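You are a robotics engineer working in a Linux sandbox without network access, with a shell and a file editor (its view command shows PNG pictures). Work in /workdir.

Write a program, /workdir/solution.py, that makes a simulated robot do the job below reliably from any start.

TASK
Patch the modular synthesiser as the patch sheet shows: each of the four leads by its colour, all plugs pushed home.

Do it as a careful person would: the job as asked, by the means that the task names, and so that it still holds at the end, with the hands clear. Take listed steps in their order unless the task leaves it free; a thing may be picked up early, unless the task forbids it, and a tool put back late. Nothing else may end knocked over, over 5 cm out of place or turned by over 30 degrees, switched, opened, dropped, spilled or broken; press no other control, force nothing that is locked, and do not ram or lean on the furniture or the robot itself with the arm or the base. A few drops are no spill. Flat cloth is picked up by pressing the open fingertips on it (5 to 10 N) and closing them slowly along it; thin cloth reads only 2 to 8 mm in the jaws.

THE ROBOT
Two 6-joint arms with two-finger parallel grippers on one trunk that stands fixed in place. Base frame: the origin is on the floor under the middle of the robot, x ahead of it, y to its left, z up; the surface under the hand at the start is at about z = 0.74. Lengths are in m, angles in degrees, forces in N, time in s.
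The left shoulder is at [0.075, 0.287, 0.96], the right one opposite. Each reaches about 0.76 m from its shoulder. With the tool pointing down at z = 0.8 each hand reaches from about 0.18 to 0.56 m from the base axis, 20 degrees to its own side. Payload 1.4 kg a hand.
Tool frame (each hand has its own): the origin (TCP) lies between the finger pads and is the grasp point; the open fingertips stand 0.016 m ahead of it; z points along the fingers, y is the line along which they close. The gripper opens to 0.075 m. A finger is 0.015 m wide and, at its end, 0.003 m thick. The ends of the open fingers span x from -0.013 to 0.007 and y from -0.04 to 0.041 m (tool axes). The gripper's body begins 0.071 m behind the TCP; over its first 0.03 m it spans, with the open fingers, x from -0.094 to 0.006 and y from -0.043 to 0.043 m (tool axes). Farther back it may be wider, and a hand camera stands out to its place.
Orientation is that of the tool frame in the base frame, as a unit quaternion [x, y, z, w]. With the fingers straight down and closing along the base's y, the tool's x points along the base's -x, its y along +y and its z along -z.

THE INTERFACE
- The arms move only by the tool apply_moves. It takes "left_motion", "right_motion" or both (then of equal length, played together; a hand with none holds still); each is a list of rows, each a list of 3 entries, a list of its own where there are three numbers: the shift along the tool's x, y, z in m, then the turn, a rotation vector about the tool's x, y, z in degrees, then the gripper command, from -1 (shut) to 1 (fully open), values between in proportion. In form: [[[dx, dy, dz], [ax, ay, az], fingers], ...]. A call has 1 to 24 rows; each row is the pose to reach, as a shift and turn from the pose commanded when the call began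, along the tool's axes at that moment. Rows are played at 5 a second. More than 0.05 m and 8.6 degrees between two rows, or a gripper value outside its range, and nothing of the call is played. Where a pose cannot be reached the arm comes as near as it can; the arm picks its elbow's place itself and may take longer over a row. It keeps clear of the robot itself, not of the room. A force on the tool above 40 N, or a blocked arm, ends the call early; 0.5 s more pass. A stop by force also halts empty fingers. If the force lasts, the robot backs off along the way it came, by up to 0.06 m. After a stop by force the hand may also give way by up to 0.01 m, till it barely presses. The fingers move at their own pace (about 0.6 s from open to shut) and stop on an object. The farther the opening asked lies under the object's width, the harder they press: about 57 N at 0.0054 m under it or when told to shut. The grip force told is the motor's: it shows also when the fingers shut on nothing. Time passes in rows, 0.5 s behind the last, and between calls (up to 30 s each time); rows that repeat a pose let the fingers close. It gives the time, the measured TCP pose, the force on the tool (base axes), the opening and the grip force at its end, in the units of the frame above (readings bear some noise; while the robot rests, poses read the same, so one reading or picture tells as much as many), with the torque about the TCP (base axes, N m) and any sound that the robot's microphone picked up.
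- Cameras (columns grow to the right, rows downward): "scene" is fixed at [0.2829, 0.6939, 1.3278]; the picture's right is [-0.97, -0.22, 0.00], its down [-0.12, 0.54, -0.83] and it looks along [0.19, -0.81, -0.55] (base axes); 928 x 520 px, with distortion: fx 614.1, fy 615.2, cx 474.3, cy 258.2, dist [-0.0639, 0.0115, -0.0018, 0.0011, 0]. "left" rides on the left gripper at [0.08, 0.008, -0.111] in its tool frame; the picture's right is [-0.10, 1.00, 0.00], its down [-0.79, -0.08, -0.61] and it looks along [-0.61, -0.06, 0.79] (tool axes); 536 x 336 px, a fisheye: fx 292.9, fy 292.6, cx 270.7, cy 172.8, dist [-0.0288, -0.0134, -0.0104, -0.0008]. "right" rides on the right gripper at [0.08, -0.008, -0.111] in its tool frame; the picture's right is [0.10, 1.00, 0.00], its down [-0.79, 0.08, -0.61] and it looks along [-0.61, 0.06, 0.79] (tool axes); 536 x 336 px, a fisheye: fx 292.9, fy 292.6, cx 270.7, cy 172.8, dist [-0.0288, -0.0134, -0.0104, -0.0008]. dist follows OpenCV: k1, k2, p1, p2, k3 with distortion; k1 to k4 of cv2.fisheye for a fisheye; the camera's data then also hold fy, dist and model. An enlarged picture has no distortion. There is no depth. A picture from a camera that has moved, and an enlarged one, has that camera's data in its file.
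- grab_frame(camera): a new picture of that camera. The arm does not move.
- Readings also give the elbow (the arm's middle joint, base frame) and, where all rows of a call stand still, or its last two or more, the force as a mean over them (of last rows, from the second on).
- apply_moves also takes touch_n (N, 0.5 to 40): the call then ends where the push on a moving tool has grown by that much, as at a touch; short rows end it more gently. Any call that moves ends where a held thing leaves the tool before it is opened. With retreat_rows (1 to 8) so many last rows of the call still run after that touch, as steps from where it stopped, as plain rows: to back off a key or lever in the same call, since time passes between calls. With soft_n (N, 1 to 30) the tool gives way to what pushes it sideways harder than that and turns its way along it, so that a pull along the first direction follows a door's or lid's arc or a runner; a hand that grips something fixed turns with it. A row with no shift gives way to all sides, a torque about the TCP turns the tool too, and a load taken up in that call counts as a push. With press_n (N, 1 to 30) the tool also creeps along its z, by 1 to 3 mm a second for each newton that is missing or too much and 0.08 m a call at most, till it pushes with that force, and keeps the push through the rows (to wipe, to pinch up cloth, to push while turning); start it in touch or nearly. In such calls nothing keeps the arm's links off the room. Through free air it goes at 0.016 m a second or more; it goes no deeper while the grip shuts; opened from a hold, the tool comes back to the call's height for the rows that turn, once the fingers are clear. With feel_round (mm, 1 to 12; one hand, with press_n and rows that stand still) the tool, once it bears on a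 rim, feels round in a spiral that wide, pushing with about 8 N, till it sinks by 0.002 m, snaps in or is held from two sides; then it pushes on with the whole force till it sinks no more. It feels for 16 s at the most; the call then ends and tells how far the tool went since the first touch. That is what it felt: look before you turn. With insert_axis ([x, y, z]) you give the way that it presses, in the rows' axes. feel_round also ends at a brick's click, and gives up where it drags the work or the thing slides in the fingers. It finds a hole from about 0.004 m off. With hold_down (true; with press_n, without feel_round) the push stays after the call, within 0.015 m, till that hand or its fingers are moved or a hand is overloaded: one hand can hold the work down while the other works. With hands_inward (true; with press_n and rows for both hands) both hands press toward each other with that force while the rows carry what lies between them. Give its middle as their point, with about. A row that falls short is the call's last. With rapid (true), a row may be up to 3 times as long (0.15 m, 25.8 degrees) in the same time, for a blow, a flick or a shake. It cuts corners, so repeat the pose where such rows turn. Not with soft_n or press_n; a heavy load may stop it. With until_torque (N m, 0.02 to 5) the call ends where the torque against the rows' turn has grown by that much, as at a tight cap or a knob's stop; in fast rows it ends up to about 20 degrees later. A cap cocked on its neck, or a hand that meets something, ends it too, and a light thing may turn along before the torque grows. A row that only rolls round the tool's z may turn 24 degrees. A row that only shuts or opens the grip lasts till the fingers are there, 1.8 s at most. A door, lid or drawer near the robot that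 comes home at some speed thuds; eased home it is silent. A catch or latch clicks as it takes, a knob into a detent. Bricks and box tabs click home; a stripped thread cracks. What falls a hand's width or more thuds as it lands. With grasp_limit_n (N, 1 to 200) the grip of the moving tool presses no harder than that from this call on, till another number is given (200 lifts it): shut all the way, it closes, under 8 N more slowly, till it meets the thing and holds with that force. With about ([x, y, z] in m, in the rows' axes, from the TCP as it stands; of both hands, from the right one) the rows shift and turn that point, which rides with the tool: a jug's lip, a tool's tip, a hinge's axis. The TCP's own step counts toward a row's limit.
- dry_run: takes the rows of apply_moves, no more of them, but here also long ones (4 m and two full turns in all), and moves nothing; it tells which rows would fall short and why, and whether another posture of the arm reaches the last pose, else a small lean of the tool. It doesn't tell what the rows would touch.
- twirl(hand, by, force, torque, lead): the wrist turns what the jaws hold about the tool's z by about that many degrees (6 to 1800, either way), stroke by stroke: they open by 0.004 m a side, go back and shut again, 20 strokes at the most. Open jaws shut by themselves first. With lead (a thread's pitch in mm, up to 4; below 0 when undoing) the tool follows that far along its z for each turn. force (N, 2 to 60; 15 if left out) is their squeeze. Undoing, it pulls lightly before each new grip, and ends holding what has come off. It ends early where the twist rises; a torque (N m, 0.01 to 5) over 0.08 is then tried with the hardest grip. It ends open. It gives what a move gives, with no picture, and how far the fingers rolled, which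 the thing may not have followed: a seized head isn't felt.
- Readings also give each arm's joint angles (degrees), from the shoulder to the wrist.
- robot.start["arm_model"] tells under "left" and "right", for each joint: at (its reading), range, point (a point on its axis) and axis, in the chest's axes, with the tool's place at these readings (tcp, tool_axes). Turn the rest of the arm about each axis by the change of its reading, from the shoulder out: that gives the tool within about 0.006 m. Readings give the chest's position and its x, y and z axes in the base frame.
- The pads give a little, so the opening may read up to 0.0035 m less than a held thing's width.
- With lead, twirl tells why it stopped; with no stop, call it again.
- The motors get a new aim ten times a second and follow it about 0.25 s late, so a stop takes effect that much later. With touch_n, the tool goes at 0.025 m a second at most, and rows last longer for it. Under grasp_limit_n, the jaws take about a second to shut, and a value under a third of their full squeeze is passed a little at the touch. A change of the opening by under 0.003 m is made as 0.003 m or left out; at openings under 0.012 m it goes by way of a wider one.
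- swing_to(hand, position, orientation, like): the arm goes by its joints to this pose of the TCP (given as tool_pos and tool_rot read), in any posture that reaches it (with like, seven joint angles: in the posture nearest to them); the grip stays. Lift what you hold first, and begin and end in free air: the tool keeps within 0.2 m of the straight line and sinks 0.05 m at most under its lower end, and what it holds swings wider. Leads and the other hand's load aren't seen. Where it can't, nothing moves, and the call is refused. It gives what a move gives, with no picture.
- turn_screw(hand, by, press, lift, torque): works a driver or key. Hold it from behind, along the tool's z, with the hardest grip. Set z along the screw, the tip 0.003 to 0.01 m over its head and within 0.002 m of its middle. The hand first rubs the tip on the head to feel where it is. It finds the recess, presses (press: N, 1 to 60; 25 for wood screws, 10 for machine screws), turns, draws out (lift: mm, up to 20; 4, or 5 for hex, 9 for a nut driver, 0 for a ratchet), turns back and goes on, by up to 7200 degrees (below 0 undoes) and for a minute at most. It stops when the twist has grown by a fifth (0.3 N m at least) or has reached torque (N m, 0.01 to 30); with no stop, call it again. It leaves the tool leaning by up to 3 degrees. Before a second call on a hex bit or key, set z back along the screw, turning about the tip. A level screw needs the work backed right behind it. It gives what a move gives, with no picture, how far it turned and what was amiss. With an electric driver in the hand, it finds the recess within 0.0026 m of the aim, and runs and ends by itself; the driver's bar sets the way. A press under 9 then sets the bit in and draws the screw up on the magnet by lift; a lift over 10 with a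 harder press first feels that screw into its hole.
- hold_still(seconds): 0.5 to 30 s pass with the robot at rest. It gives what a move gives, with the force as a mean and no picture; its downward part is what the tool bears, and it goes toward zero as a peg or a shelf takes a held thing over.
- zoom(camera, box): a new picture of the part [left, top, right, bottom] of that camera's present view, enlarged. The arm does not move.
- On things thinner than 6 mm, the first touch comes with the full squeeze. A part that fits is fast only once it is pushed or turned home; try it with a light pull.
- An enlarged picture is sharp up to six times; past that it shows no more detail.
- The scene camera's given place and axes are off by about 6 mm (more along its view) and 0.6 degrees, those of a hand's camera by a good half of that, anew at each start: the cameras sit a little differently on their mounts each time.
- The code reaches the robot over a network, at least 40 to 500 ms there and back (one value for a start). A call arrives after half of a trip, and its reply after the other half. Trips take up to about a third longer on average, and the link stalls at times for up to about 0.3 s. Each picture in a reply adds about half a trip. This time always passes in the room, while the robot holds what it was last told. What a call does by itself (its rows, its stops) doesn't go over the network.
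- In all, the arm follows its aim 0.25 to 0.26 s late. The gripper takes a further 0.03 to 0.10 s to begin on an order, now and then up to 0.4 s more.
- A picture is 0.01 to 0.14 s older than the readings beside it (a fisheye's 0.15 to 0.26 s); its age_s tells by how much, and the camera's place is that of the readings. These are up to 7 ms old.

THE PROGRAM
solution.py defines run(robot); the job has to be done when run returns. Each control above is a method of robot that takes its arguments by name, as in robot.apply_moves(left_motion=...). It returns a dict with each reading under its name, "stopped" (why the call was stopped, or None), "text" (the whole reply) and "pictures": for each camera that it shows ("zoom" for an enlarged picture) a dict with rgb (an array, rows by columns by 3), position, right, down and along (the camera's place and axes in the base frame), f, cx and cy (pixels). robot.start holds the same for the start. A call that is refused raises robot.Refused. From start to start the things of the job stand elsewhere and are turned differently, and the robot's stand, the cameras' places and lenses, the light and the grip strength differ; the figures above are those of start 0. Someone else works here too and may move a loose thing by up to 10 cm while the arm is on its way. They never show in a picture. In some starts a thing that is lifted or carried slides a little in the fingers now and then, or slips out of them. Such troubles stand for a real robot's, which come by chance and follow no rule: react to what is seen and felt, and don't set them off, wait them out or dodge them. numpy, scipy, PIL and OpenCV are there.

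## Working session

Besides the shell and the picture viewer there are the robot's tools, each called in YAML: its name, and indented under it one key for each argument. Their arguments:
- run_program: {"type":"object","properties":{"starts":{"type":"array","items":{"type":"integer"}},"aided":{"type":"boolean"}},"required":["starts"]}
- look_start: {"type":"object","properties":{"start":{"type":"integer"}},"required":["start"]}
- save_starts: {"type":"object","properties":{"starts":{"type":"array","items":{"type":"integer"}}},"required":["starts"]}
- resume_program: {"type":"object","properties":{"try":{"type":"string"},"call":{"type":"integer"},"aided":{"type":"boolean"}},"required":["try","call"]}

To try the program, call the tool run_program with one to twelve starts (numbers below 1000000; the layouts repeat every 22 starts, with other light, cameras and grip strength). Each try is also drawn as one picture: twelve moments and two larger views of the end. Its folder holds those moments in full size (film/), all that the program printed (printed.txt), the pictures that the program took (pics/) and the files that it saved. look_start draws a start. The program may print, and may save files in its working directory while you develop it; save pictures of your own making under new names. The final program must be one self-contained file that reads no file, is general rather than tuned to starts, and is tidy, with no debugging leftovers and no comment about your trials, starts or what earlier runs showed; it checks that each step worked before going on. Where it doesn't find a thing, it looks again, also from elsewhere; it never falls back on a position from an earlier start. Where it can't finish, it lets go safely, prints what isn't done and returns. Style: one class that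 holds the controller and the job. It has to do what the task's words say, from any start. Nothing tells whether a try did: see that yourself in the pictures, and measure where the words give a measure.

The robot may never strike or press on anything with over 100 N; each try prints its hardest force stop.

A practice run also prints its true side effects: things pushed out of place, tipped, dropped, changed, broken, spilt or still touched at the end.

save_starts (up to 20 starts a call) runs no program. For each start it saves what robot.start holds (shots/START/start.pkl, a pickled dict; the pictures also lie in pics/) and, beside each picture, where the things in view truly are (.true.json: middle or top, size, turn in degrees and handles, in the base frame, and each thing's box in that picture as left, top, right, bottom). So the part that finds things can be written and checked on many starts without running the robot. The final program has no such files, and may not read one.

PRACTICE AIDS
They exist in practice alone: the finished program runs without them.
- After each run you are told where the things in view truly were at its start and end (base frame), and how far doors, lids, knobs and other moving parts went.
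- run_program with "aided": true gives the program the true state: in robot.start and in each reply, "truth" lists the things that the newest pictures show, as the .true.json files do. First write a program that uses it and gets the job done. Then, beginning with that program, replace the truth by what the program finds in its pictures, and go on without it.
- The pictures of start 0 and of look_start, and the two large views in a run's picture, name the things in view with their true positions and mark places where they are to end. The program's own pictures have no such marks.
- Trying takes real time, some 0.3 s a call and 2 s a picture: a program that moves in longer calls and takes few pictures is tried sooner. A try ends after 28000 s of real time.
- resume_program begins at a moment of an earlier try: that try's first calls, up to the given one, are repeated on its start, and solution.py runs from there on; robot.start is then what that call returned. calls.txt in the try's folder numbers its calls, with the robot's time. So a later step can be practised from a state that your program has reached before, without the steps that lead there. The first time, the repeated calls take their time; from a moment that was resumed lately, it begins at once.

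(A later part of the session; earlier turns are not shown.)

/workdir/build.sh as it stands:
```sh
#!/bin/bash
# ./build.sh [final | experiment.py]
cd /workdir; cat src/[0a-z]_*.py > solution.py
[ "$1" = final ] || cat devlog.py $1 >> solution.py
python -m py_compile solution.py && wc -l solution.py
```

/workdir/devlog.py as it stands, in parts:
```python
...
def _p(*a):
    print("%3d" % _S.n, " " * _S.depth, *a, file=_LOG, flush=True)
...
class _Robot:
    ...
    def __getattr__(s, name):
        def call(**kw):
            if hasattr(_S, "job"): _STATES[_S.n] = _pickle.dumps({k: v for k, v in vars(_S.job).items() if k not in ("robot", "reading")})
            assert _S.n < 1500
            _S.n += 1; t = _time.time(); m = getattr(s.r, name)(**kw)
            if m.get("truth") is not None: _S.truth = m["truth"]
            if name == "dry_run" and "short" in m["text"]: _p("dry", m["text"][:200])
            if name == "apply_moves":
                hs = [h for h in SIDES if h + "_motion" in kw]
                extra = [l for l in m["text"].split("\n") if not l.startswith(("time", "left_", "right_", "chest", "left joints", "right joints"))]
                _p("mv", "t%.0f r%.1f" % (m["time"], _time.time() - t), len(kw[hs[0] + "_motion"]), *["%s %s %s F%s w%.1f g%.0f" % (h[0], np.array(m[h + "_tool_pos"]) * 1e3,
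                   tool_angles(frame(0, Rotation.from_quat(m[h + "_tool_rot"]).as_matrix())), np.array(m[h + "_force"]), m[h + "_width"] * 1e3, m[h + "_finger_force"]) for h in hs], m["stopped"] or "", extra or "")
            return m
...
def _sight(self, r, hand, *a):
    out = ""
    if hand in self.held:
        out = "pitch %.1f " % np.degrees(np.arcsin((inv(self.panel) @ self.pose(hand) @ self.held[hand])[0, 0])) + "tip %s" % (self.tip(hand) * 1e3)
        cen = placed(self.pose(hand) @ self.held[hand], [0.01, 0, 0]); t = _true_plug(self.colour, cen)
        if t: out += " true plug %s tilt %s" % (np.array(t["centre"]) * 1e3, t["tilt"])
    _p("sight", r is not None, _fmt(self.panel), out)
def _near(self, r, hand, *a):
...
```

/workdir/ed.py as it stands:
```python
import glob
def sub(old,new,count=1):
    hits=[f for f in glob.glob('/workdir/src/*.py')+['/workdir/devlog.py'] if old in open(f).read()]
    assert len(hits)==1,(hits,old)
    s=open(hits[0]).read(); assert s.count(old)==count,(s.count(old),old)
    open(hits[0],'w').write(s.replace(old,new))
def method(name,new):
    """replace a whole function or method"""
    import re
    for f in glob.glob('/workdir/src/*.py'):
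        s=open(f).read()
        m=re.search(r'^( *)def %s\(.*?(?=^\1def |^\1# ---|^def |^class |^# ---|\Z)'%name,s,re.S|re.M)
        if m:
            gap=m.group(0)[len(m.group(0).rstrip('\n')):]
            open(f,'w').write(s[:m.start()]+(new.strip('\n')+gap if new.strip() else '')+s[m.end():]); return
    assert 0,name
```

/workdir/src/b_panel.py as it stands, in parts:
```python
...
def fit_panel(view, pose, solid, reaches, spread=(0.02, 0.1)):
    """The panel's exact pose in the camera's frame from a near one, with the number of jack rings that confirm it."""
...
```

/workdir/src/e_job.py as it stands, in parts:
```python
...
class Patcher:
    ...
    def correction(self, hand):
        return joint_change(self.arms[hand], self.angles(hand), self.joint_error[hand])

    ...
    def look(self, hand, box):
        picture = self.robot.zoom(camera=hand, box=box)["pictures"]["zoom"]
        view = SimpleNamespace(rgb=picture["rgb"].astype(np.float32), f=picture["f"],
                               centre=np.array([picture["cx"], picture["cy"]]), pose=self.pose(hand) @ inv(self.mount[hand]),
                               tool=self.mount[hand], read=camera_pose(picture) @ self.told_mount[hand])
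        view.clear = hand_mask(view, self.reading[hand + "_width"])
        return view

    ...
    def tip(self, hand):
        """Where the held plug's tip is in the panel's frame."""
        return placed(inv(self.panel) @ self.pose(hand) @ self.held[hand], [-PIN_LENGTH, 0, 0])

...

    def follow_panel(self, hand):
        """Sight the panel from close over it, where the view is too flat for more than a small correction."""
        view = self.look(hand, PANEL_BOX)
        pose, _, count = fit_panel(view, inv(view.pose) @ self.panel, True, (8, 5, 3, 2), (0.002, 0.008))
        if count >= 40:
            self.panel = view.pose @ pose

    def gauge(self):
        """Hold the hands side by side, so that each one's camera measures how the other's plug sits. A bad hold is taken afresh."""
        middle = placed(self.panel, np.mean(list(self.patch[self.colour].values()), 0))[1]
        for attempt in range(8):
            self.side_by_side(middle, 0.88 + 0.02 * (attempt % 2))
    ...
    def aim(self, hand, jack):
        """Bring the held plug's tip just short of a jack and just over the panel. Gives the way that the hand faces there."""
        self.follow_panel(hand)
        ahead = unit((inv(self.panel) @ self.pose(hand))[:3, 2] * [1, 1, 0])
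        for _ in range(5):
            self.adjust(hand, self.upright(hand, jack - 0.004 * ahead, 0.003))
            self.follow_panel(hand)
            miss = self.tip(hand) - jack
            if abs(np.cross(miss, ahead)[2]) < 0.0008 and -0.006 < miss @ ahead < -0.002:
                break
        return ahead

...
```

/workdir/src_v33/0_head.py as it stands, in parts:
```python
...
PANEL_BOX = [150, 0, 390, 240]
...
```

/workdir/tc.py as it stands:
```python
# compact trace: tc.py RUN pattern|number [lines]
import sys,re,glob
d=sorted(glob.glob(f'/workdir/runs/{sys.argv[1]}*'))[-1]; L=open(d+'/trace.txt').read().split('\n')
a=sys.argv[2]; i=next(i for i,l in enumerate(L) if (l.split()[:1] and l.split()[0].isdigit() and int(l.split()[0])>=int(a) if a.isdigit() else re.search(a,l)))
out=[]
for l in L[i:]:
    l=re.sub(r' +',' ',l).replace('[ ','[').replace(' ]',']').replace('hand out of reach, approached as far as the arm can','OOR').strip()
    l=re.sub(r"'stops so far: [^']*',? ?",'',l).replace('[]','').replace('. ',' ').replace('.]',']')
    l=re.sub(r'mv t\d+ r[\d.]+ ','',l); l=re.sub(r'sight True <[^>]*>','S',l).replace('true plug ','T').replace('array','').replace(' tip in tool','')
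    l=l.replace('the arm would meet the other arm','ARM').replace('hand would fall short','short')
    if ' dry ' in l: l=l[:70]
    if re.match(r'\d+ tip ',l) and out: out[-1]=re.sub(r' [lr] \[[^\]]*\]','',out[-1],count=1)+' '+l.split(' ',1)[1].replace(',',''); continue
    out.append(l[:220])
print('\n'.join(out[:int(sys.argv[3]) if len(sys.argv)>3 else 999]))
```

View /workdir/view/m.png

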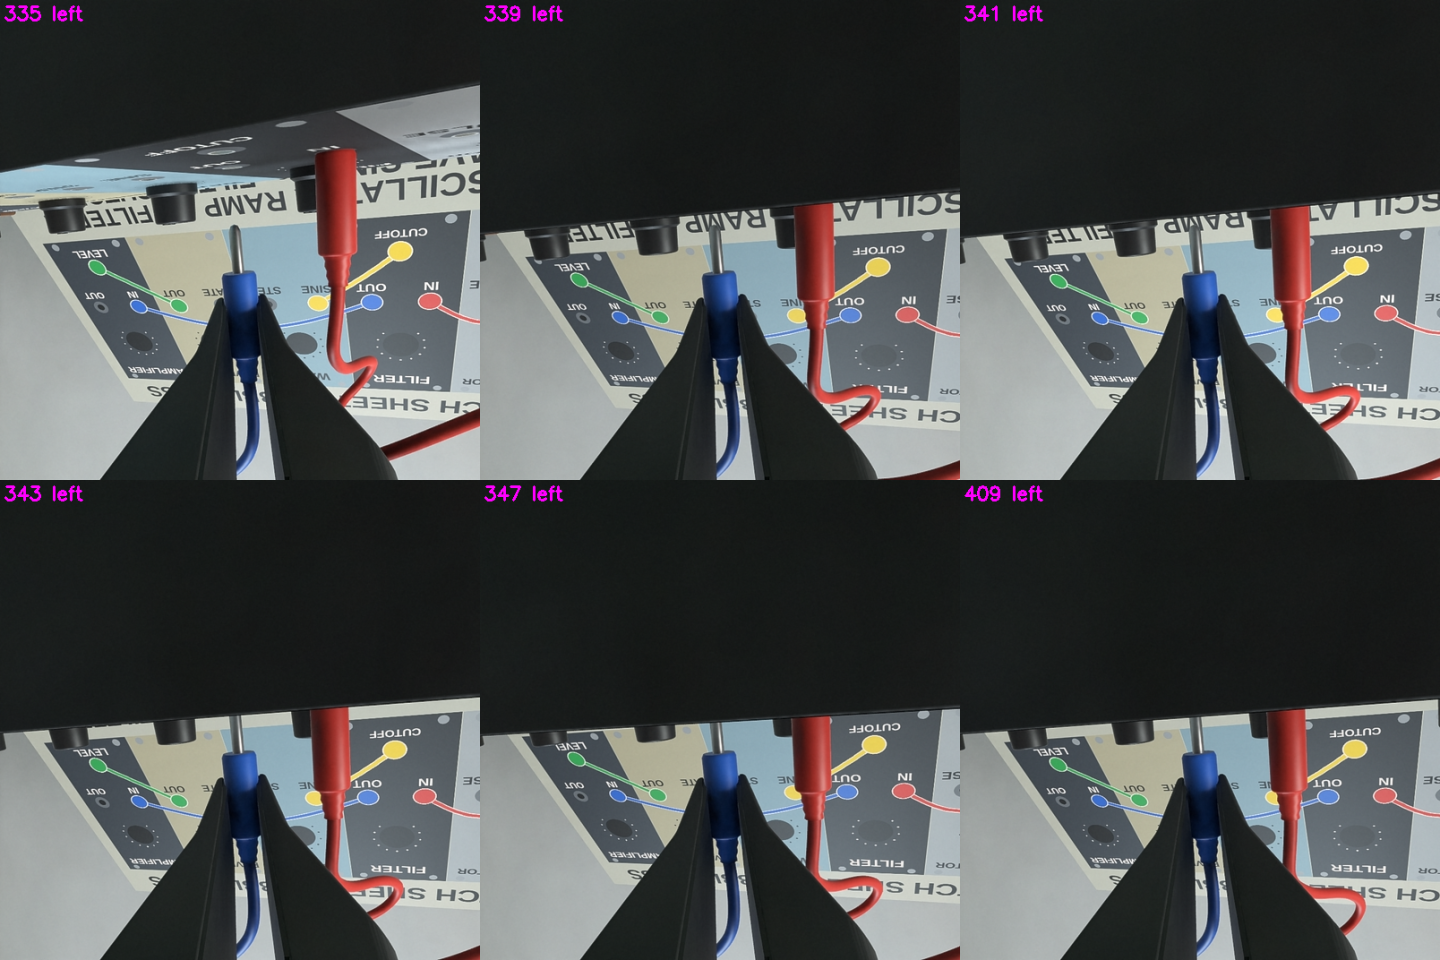

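```bash
cd /workdir && cat > t71.py <<'E'
import glob,re,sys
import numpy as np
rows=[]
for d in sorted(glob.glob('runs/03[67]*')+glob.glob('runs/041*')):
    L=open(d+'/trace.txt').read().split('\n')
    cur=None
    for l in L:
        if '> find_hole' in l: cur=dict(d=d[5:],n=l.split()[0],z=[],pz=[],aim=False,e=[],ph='f')
        if cur is None: continue
        m=re.search(r'inspect \w+ grip \[([^\]]*)\] axis ([-\d.]+)',l)
        if m and 'lean' not in cur: cur['lean']=float(m.group(2)); cur['along']=float(m.group(1).split()[0])
        if '< aim' in l: cur['aim']=True
        m=re.search(r'sight \w+ <\[([^\]]*)\].*tip \[([^\]]*)\] true plug \[([^\]]*)\]',l)
        if m:
            pz=float(m.group(1).split()[2]); z=float(m.group(2).split()[2]); tz=float(m.group(3).split()[2])-822
            if not cur['aim']: cur['pz'].append(pz)
            else: cur['z' if cur['ph']=='f' else 'e'].append((z,tz))
        if '< find_hole' in l: cur['r']=l.split()[-1]; cur['ph']='e'
        if '> push_home' in l or '> draw_out' in l: cur['next']=l.split()[2]; rows.append(cur); cur=None
rows=[r for r in rows if 'lean' in r and r['z']]
for r in rows: r['cam']=127*np.sin(np.radians(r['lean']))-80*np.cos(np.radians(r['lean']))+14+r['along']
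rows.sort(key=lambda r:r['cam'])
print(len(rows))
for r in rows:
    if r['cam']<6 or len(r['z'])>2 or len(r['e'])>1 or r['z'][-1][1]>-2: print(r['d'],r['n'],'lean %.0f cam %.0f dpz %.1f'%(r['lean'],r['cam'],r['pz'][-1]-r['pz'][0]),' '.join('%.1f/%d'%z for z in r['z']),'|',' '.join('%.1f/%d'%z for z in r['e'][:2]),r['next'][:4])
z=np.array([k for r in rows for k in r['z']])
for t in range(0,-8,-1): 
    k=z[z[:,1]==t,0]
    if len(k): print(t,len(k),np.percentile(k,[0,10,50,90,100]))
E
python t71.py
```

```text
203
041_start252 510 lean 17 cam -15 dpz 0.0 -3.7/-3 | -5.7/-4 push
037_start241 532 lean 18 cam -13 dpz 0.0 -3.0/-2 | -6.3/-4 push
036_start231 859 lean 18 cam -11 dpz 0.0 -1.8/0 -5.2/-4 | -9.1/-8 push
037_start239 172 lean 19 cam -11 dpz 0.0 -4.4/-3 | -9.3/-7 push
037_start241 300 lean 18 cam -9 dpz 0.0 -1.0/0 -4.7/-4 | -7.3/-6 push
037_start237 214 lean 19 cam -9 dpz 0.0 -3.3/-3 | -5.8/-4 push
041_start247 75 lean 20 cam -8 dpz 0.3 -5.2/-4 | -9.7/-8 push
037_start238 900 lean 19 cam -7 dpz 0.0 -1.7/-1 -4.8/-4 | -8.3/-7 push
036_start237 822 lean 19 cam -7 dpz 0.0 -1.6/0 -5.0/-4 | -6.6/-4 push
041_start260 467 lean 19 cam -6 dpz 0.0 -1.1/0 -1.4/0 -5.0/-4 | -5.8/-4 push
041_start260 310 lean 20 cam -6 dpz 0.0 -1.4/0 -1.7/-1 -4.7/-4 | -5.4/-4 push
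041_start260 609 lean 20 cam -6 dpz 0.0 -0.9/0 -3.2/-2 | -5.6/-4 push
037_start224 419 lean 19 cam -6 dpz 0.0 -1.9/-1 -4.4/-3 | -6.1/-4 push
037_start221 285 lean 20 cam -6 dpz -0.2 -0.5/0 -4.4/-4 | -7.5/-7 push
036_start231 293 lean 21 cam -5 dpz 0.0 -1.6/0 -4.8/-4 | -6.6/-5 push
036_start232 808 lean 20 cam -5 dpz 0.0 -1.2/0 -4.9/-4 | -8.5/-7 push
037_start237 102 lean 20 cam -5 dpz 1.0 -1.1/0 -4.6/-4 | -7.4/-5 push
041_start243 365 lean 20 cam -5 dpz 1.3 -2.4/0 | -3.2/0 -4.0/0 draw
037_start239 277 lean 20 cam -5 dpz 0.0 -0.9/0 -3.4/-3 | -6.2/-5 push
037_start233 567 lean 21 cam -4 dpz -0.1 -2.8/-1 | -6.0/-4 push
037_start240 84 lean 21 cam -4 dpz 0.6 -3.1/-2 | -6.3/-4 push
041_start243 630 lean 21 cam -3 dpz 1.0 -1.3/0 -5.0/-4 | -8.1/-6 push
041_start254 295 lean 21 cam -3 dpz 1.1 -1.0/0 -4.7/-4 | -6.5/-5 push
037_start224 305 lean 21 cam -3 dpz 0.0 -1.7/0 -4.9/-4 | -6.5/-4 push
041_start243 396 lean 21 cam -3 dpz 1.8 -2.5/0 | -3.3/0 -4.3/0 push
041_start254 397 lean 21 cam -3 dpz -0.3 0.6/0 -3.4/-3 | -5.1/-4 push
036_start237 205 lean 22 cam -3 dpz 0.0 -4.3/-4 | -6.9/-6 push
041_start243 332 lean 21 cam -3 dpz 1.5 -2.4/0 | -3.2/0 -4.2/0 draw
036_start235 208 lean 21 cam -3 dpz 0.6 -4.3/-3 | -6.1/-4 push
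041_start249 511 lean 22 cam -2 dpz 2.7 -1.5/0 -3.8/-2 | -6.3/-4 push
036_start232 832 lean 22 cam -2 dpz 0.2 -0.3/0 -1.6/-1 -3.8/-4 | -5.1/-4 push
041_start248 404 lean 21 cam -2 dpz -0.7 -2.7/-3 | -5.3/-5 push
041_start249 75 lean 21 cam -2 dpz 0.6 -1.4/0 -4.7/-3 | -6.5/-4 push
041_start252 404 lean 22 cam -2 dpz 1.0 -1.4/0 -1.4/0 -5.2/-4 | -6.8/-5 push
041_start256 359 lean 21 cam -2 dpz -0.3 -0.2/0 -2.9/-3 | -5.4/-5 push
036_start236 331 lean 22 cam -2 dpz 0.0 -4.9/-3 | -7.1/-5 push
041_start252 244 lean 21 cam -1 dpz -0.3 -1.3/0 -5.5/-4 | -8.9/-7 push
041_start243 206 lean 21 cam -1 dpz 0.0 -0.0/0 -2.9/-3 | -5.3/-5 push
041_start243 534 lean 23 cam -1 dpz 0.3 -4.8/-3 | -6.7/-4 push
036_start231 1089 lean 22 cam -0 dpz 0.2 -0.8/0 -3.2/-3 | -6.0/-5 push
041_start254 608 lean 22 cam -0 dpz 0.2 0.4/0 -2.5/-3 | -7.2/-7 push
041_start255 453 lean 22 cam 0 dpz -0.2 -0.1/2 -3.9/-2 | -5.6/-3 push
041_start249 678 lean 22 cam 0 dpz 0.0 -0.7/0 -3.7/-3 | -5.2/-4 push
036_start231 1065 lean 23 cam 1 dpz 0.3 0.2/0 0.6/0 0.5/0 0.3/0 |  draw
036_start236 680 lean 23 cam 1 dpz -0.2 -3.9/-3 | -5.5/-4 push
041_start248 141 lean 23 cam 1 dpz -0.1 0.4/0 -3.8/-4 | -7.1/-6 push
037_start234 505 lean 22 cam 1 dpz -0.1 0.1/0 -1.8/-2 -3.3/-4 | -4.6/-4 push
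036_start236 536 lean 22 cam 1 dpz -0.3 0.4/0 -1.6/-2 -3.7/-4 | -4.7/-4 push
037_start240 425 lean 24 cam 2 dpz -0.1 -1.2/0 -4.9/-4 | -8.6/-7 push
036_start237 791 lean 23 cam 2 dpz -0.1 -2.4/-1 | -7.0/-5 push
037_start233 432 lean 23 cam 2 dpz -0.4 0.1/0 -3.8/-4 | -7.2/-7 push
037_start240 107 lean 22 cam 2 dpz -0.3 -1.0/0 -3.0/-2 | -6.4/-5 push
041_start256 102 lean 23 cam 2 dpz -0.1 -1.1/-1 -5.7/-6 | -8.4/-8 push
036_start232 190 lean 24 cam 3 dpz 0.0 0.3/0 -3.0/-3 | -4.6/-4 push
037_start241 559 lean 23 cam 4 dpz -0.1 -0.1/0 -4.1/-4 | -4.4/-5 -7.8/-8 push
037_start237 501 lean 23 cam 4 dpz -0.2 -1.0/0 -2.5/-2 | -5.7/-4 push
037_start233 144 lean 24 cam 4 dpz -0.3 0.3/0 -3.8/-4 | -3.9/-4 -8.4/-8 push
036_start237 413 lean 24 cam 4 dpz 0.1 -3.1/-3 | -5.9/-5 push
041_start255 328 lean 23 cam 4 dpz 0.0 -0.5/1 -3.8/-3 | -5.2/-4 push
037_start238 615 lean 26 cam 5 dpz -0.3 0.3/0 -2.5/-3 | -4.0/-4 -7.8/-7 push
037_start234 225 lean 24 cam 5 dpz -0.4 -3.1/-3 | -4.4/-4 -8.0/-8 push
041_start254 122 lean 25 cam 5 dpz 0.0 -0.5/0 -5.6/-6 | -8.6/-8 push
036_start235 770 lean 24 cam 5 dpz 0.3 -1.1/-1 -1.0/-1 -1.0/0 -0.7/0 |  draw
041_start248 167 lean 25 cam 6 dpz -0.3 -1.5/0 -3.9/-3 | -4.9/-4 push
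041_start256 489 lean 25 cam 6 dpz 0.3 -2.3/-2 | -7.6/-8 push
041_start249 643 lean 25 cam 6 dpz 0.1 -0.2/0 -1.8/-2 -3.6/-3 | -4.8/-4 push
037_start238 769 lean 24 cam 7 dpz -0.2 -1.2/-2 -3.7/-4 | -4.4/-5 -7.7/-8 push
036_start232 355 lean 25 cam 7 dpz 0.8 -0.8/0 -2.8/-3 | -4.0/-4 -9.1/-8 push
037_start233 590 lean 25 cam 7 dpz 0.5 -1.5/0 -3.0/-2 | -3.7/-3 -4.7/-5 push
037_start241 75 lean 25 cam 8 dpz 0.1 -2.7/-1 | -6.7/-4 push
041_start260 132 lean 26 cam 8 dpz 0.3 -0.2/0 -3.6/-3 | -4.3/-4 -6.1/-5 push
041_start254 637 lean 26 cam 8 dpz 0.1 0.3/0 -3.0/-3 | -3.8/-4 -7.5/-8 push
041_start255 292 lean 26 cam 8 dpz 0.5 -0.1/2 -0.6/2 -3.7/-1 | -4.2/-2 -5.9/-4 push
037_start234 391 lean 26 cam 8 dpz 0.3 -0.1/0 -3.2/-3 | -3.8/-4 -4.5/-4 push
036_start235 468 lean 25 cam 8 dpz -0.1 0.2/0 -1.4/-2 -3.5/-4 | -4.2/-5 -7.0/-7 push
041_start243 483 lean 26 cam 9 dpz 0.0 -0.0/0 -0.0/0 -0.0/0 -0.0/0 |  draw
037_start238 132 lean 26 cam 10 dpz 0.1 -3.5/-3 | -4.4/-4 -7.6/-7 push
037_start240 213 lean 26 cam 10 dpz 0.3 -0.2/0 -3.3/-3 | -4.2/-4 -6.9/-7 push
041_start248 517 lean 27 cam 10 dpz 0.0 0.0/0 -3.3/-3 | -4.4/-5 -7.5/-7 push
041_start259 903 lean 26 cam 10 dpz 0.0 -0.1/0 -0.1/0 -3.5/-3 | -3.9/-4 -5.8/-4 push
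041_start249 317 lean 27 cam 11 dpz 0.2 0.0/0 -2.9/-3 | -4.1/-4 -4.7/-5 push
036_start236 174 lean 27 cam 12 dpz 1.4 -0.1/0 -0.1/0 -4.9/-5 | -6.9/-7 push
037_start234 360 lean 26 cam 12 dpz -0.1 -0.2/0 -3.3/-3 | -4.1/-4 -7.3/-7 push
037_start233 409 lean 27 cam 12 dpz 0.4 -3.2/0 | -7.2/-4 push
041_start254 147 lean 27 cam 13 dpz -0.1 -0.2/0 -3.4/-3 | -4.1/-4 -5.9/-6 push
037_start221 128 lean 27 cam 13 dpz -0.1 -0.6/0 -3.8/-4 | -4.0/-4 -4.8/-5 push
041_start247 340 lean 28 cam 13 dpz 1.1 -0.1/0 -0.1/0 -4.3/-4 | -4.5/-4 push
036_start232 702 lean 28 cam 13 dpz 0.0 -0.9/-1 -1.2/-1 -1.8/-2 -2.0/-2 |  draw
036_start237 378 lean 27 cam 13 dpz 0.7 -0.1/0 -3.1/-3 | -4.1/-4 -7.8/-8 push
036_start236 202 lean 27 cam 13 dpz 0.2 -0.1/0 -3.4/-3 | -4.3/-4 -5.7/-5 push
036_start231 1014 lean 27 cam 14 dpz 0.8 -0.1/0 -0.1/0 -3.2/-3 | -3.9/-4 -4.2/-4 push
041_start260 575 lean 28 cam 14 dpz 0.5 -0.0/0 -0.0/0 -3.7/-4 | -4.7/-5 push
037_start224 277 lean 28 cam 14 dpz -0.4 -1.9/-2 -3.5/-3 | -4.4/-4 -4.7/-5 push
037_start233 300 lean 28 cam 14 dpz 0.5 -0.7/0 -3.9/-4 | -4.2/-4 -8.9/-7 push
037_start238 871 lean 27 cam 15 dpz 0.2 -0.5/0 -3.5/-3 | -4.5/-4 -7.8/-8 push
041_start255 429 lean 27 cam 15 dpz 0.6 -3.7/0 | -7.4/-3 push
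041_start259 1020 lean 28 cam 15 dpz 0.2 -0.1/0 -3.3/-3 | -4.4/-4 -7.5/-8 push
041_start252 484 lean 29 cam 16 dpz 0.1 -3.1/-3 | -4.5/-4 -8.3/-8 push
041_start248 374 lean 29 cam 16 dpz 0.0 -0.1/0 -3.7/-4 | -4.2/-4 -6.5/-6 push
037_start238 734 lean 29 cam 16 dpz 0.3 -1.4/-1 -3.6/-3 | -4.2/-4 -7.8/-8 push
041_start259 867 lean 29 cam 16 dpz 0.3 -0.1/0 -0.2/0 -4.3/-4 | -4.4/-4 -7.5/-7 push
041_start243 709 lean 29 cam 16 dpz 0.1 -0.2/0 -0.2/0 -4.8/-5 | -7.8/-8 push
041_start260 345 lean 28 cam 16 dpz 0.0 -0.1/0 -2.0/-2 -3.8/-4 | -3.9/-4 -5.3/-4 push
036_start235 381 lean 29 cam 17 dpz -0.3 5.9/-1 5.9/-1 5.9/-1 3.4/-3 |  draw
041_start259 75 lean 29 cam 17 dpz 0.2 -1.6/-2 -3.7/-4 | -4.2/-4 -7.6/-7 push
036_start235 105 lean 29 cam 17 dpz -0.1 -1.6/0 -1.5/0 -1.5/0 -1.4/0 |  draw
041_start247 425 lean 29 cam 17 dpz -0.2 -0.2/0 -3.5/-3 | -4.2/-4 -5.3/-5 push
041_start254 372 lean 29 cam 17 dpz -0.1 -3.0/-3 | -4.4/-4 -8.3/-8 push
037_start241 98 lean 30 cam 17 dpz 0.0 -1.7/-2 -3.6/-3 | -4.3/-4 -5.2/-5 push
036_start235 800 lean 30 cam 19 dpz -0.1 -0.2/0 -0.3/0 -4.1/-4 | -6.7/-6 push
041_start249 352 lean 29 cam 19 dpz 0.2 -0.3/0 -0.2/0 -3.8/-4 | -4.5/-4 push
041_start254 255 lean 30 cam 20 dpz 0.1 -0.2/0 -1.7/-1 -3.7/-4 | -3.9/-4 -4.9/-5 push
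036_start235 734 lean 30 cam 20 dpz 0.3 -0.2/0 -0.4/0 -4.2/-4 | -6.7/-6 push
037_start238 648 lean 32 cam 27 dpz 0.1 -2.0/-2 -3.8/-4 | -4.2/-4 -7.8/-8 push
036_start231 264 lean 38 cam 39 dpz 0.3 -1.9/-1 -1.9/-1 -1.9/-1 -1.9/-1 |  draw
036_start237 111 lean 41 cam 49 dpz 0.1 -0.1/0 -1.0/-1 -4.9/-5 | -8.4/-8 push
0 152 [-3.7 -1.5 -0.2  0.1  0.6]
-1 31 [-3.7 -2.4 -1.5 -0.6  5.9]
-2 33 [-3.9  -3.78 -2.3  -1.62 -1.2 ]
-3 69 [-5.2 -4.4 -3.3 -2.8  3.4]
-4 88 [-5.5 -4.9 -4.1 -3.7 -3.2]
-5 13 [-6.1 -5.5 -4.8 -4.7 -4.4]
-6 2 [-5.7  -5.69 -5.65 -5.61 -5.6 ]
```

```bash
cd /workdir && cat > /tmp/p.py <<'E'
from ed import *
method("follow_panel", '''
    def follow_panel(self, hand):
        """Sight the panel from close over it, where the view is too flat for more than a small correction. False if it fails."""
        if (inv(self.panel) @ self.pose(hand) @ inv(self.mount[hand]))[2, 3] < 0:
            return False
        view = self.look(hand, PANEL_BOX)
        pose, _, count = fit_panel(view, inv(view.pose) @ self.panel, True, (8, 5, 3, 2), (0.002, 0.008))
        if count >= 40:
            self.panel = view.pose @ pose
        return count >= 40
''')
sub('''            self.follow_panel(hand)
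            if self.tip(hand)[2] < -0.0023:
''','''            least_depth = 0.0023 if self.follow_panel(hand) else 0.0028
            if self.tip(hand)[2] < -least_depth:
''')
sub('''    _p("sight", r is not None, _fmt''','''    _p("sight", r is not None and r is not False, _fmt''')
E
PYTHONPATH=. python /tmp/p.py; python tc.py 041_start243 36 60 | cut -c1-150; cat x7.py
```

```text
36 2 l [374.4 12.9 770.4] [12.1 -1.5 0.3] F[3.2 -3 -1.2] w22.0 g0
37 4 l [374.3 12.8 757.3] [11.7 -1.3 0.7] F[-2.7 2.3 1.8] w22.0 g0
37 > shut_on left <[364.5 7.9 746.8] h12>
38 4 l [375.1 11.9 757.6] [11.8 -1.2 0.4] F[1 -0.1 2.4] w9.3 g57
39 inspect True grip [13.2 -0.1 -6.2] axis -2.4 -0.1
39 < shut_on True
40 2 l [374.1 13.1 767.7] [11.8 -1.5 0.6] F[0 -0.4 -1] w9.3 g57
40 < pick True
40 > take_end right
40 > hoist left
40 > unhook left
40 > draw left [<[330.1 43.2 776] h170>]
41 3 l [365 22.4 767.8] [6.5 -1.4 0.4] F[1.8 -0.5 -0.3] w9.3 g57
42 2 l [353.1 29.6 770.6] [1.3 -1.3 0.4] F[2.8 -1.5 -0.3] w9.3 g57
43 2 l [341.2 38 772.7] [-4.1 -1.3 0.3] F[1.4 -1.1 -0.8] w9.3 g57
44 2 l [329.5 45.3 774.9] [-9.5 -1.3 0] F[0.6 -0.9 -0.9] w9.3 g56
44 < draw True
44 > pinch_case right
45 9 r [429.5 -226.4 883.6] [-1.2 46.9 5.4] F[0 -0.2 0.9] w36.0 g0
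46 S
47 8 r [457.6 -226.9 772] [-1.1 46.5 5] F[-0.1 -0.4 0.1] w36.0 g0
48 4 r [469.6 -224.1 764.9] [-0.2 45.6 4.5] F[-1.8 -0.5 0.7] w36.0 g0
49 4 r [469.7 -224.8 765.2] [-0.3 45.4 4.6] F[-1.3 -0.7 1.1] w13.9 g56
50 8 r [472.4 -224.8 779.1] [1 32.4 3.7] F[0.5 1.4 -11.1] w13.9 g57
51 3 r [472.8 -224.7 779.6] [0.8 32.3 3.7] F[1.2 1 -11.4] w13.9 g57
52 3 r [473.2 -224.3 780.3] [0.8 32.3 3.7] F[0.4 1.5 -12.6] w13.9 g57
53 3 r [473.5 -224.2 780.6] [0.9 32.4 3.8] F[1.2 2.6 -13.8] w13.9 g57
54 3 r [474.6 -224.5 782] [1 32.6 3.7] F[0.2 1.8 -15.8] w13.9 g57
55 3 r [477.4 -224.5 785.3] [1.1 33.3 3.1] F[2 2.5 -16.1] w13.9 g57
56 3 r [484.4 -225.4 791.7] [1.6 34.7 2.9] F[0.7 1.5 -14.9] w13.9 g57
56 > draw left [<[300 242.4 776] h160>,<[300 242.4 966] h160>]
57 3 l [324.5 70.4 773.4] [-10.9 -3.2 0.3] F[0.4 -0.6 -0.5] w9.3 g57
58 3 l [322.2 93.3 774.1] [-11.8 -4.9 0.2] F[0.7 0 -0.2] w9.3 g57
59 3 l [319.7 118.5 775.7] [-13.3 -6.6 0] F[-0.7 -0.6 0.3] w9.3 g57
60 3 l [321.8 138.7 775.7] [-14.6 -6.9 -0.4] F[1.1 -0.9 -0.6] w9.3 g57
61 3 l [326.3 156.9 774.6] [-15.9 -6.5 -1.4] F[3.2 -3 0] w9.3 g57
62 3 l [332.8 174.6 773.2] [-17.5 -5.2 -2.7] F[2.4 -3 0] w9.3 g57
63 3 l [329.5 198.4 772.4] [-19.1 -6.8 -3] F[2.1 -4.4 0.4] w9.3 g56
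64 3 l [336.8 215.5 772.4] [-20.4 -5.6 -3.4] F[5.4 -5.4 0.1] w9.3 g57
65 3 l [313.6 187.4 775.2] [-17.2 -10 -1.7] F[-0.2 -0.5 -0.2] w9.3 g57
65 < draw False
66 19 r [466.1 -223.8 765.6] [0.2 44.5 4.8] F[-3.5 -1.1 4.4] w13.9 g57
66 > leave_case right
67 2 r [466.5 -224.7 765.8] [-0.1 44.6 4.7] F[-2 0.1 1.7] w29.9 g0
68 7 r [424.3 -225.2 843.4] [0.4 44.1 4.4] F[0 -0.5 -1] w29.9 g0
69 9 r [305.8 -266.5 971.2] [-4.8 -3.9 -0.5] F[0.9 -0.1 -0.8] w74.8 g0
69 > draw left [<[380 187.9 1030] h-180>]
70 3 l [320.1 186 800.2] [-15.8 -7.5 -1.4] F[-0.1 -0.2 -1] w9.3 g57
71 3 l [330.2 184.5 824.5] [-14.1 -3.9 -1.2] F[-0.7 -0.8 -0.6] w9.3 g57
72 3 l [341.7 179.2 847.9] [-12.3 0.6 -1.5] F[1.8 -1.8 -2.3] w9.3 g57
73 3 l [352.9 172.8 868.2] [-10.9 4.2 -2.2] F[2.9 -4.9 -4.9] w9.3 g57
74 3 l [328.7 184.2 828] [-13.6 -3.9 -0.9] F[0.8 -0.1 -0.9] w9.3 g57
74 < draw False
74 > unhook left
74 > draw left [<[332.1 151.3 776] h170>]
75 3 l [329.1 172.5 810.7] [-12.3 -2.9 -1] F[-0.6 0 0.7] w9.3 g57
76 3 l [329.9 163 795.7] [-11.3 -2.3 -0.7] F[0.1 0 0] w9.3 g57
77 3 l [328.9 153.1 778.7] [-9.8 -1.4 -0.6] F[-0.6 -0.4 0] w9.3 g57
77 < draw True
77 > pinch_case right

# recovery practice: let go of a plug on purpose, or spoil the panel's pose
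def experiment(robot):
    rng = np.random.default_rng(int(abs(robot.start["left_tool_pos"][0] * 1e4 + robot.start["right_tool_pos"][1] * 1e6)))
    kinds = list(rng.permutation(["hoist", "catch", "gauge", "first", "waiting", "panel"])[:2]) + list(rng.permutation(["tether", "tether2", "catch", "panel2"])[:2])
    plan = dict(zip(rng.permutation(COLOURS), kinds)); print({str(k): str(v) for k, v in plan.items()})
    def drop(j, hand):
        _p("INJECT drop", hand, plan.pop(j.colour))
        robot.apply_moves(**{hand + "_motion": [[[0, 0, 0], [0, 0, 0], g] for g in (-0.1, -0.1, -0.1, -0.1, -0.1, -1, -1, -1, -1)]})
    def spoil(j):
        a = rng.uniform(0, 2 * np.pi); s = rng.uniform(0.03, 0.1) * np.array([0.4 * np.cos(a), np.sin(a), 0]); s[0] = -abs(s[0])
        _p("INJECT panel", plan.pop(j.colour), s * 1e3); j.panel = shifted(j.panel, s)
    def before(name, act):
        f = getattr(Patcher, name)
        def g(j, *a, **k):
            act(j, plan.get(j.colour), *a); return f(j, *a, **k)
        setattr(Patcher, name, g)
    level = rng.uniform(0.82, 1.0)
    before("send", lambda j, k, *a: k == "hoist" and len(j.held) == 1 and j.pose(*j.held)[2, 3] > level and drop(j, *j.held))
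    before("close_in", lambda j, k, hand, *a: k == "catch" and drop(j, OTHER[hand]))
    before("measure_lean", lambda j, k, hand, *a: k == "gauge" and drop(j, str(rng.choice(list(SIDES)))))
    before("aim", lambda j, k, hand, *a: (k == "first" and len(j.held) == 2 or k == "tether2" and len(j.held) == 1) and drop(j, hand))
    before("push_home", lambda j, k, hand, *a: k == "waiting" and len(j.held) == 2 and drop(j, OTHER[hand]))
    before("approach", lambda j, k, hand, *a: k == "tether" and len(j.held) == 1 and drop(j, hand)
           or (k == "panel" and len(j.held) == 2 or k == "panel2" and len(j.held) == 1) and spoil(j))
    _run(robot)
```

```bash
cd /workdir && cp -r src src_v34 && sed -i 's/assert _S.n < 1500/assert _S.n < 2000/' devlog.py && ./build.sh x7.py
```

```text
1886 solution.py
```

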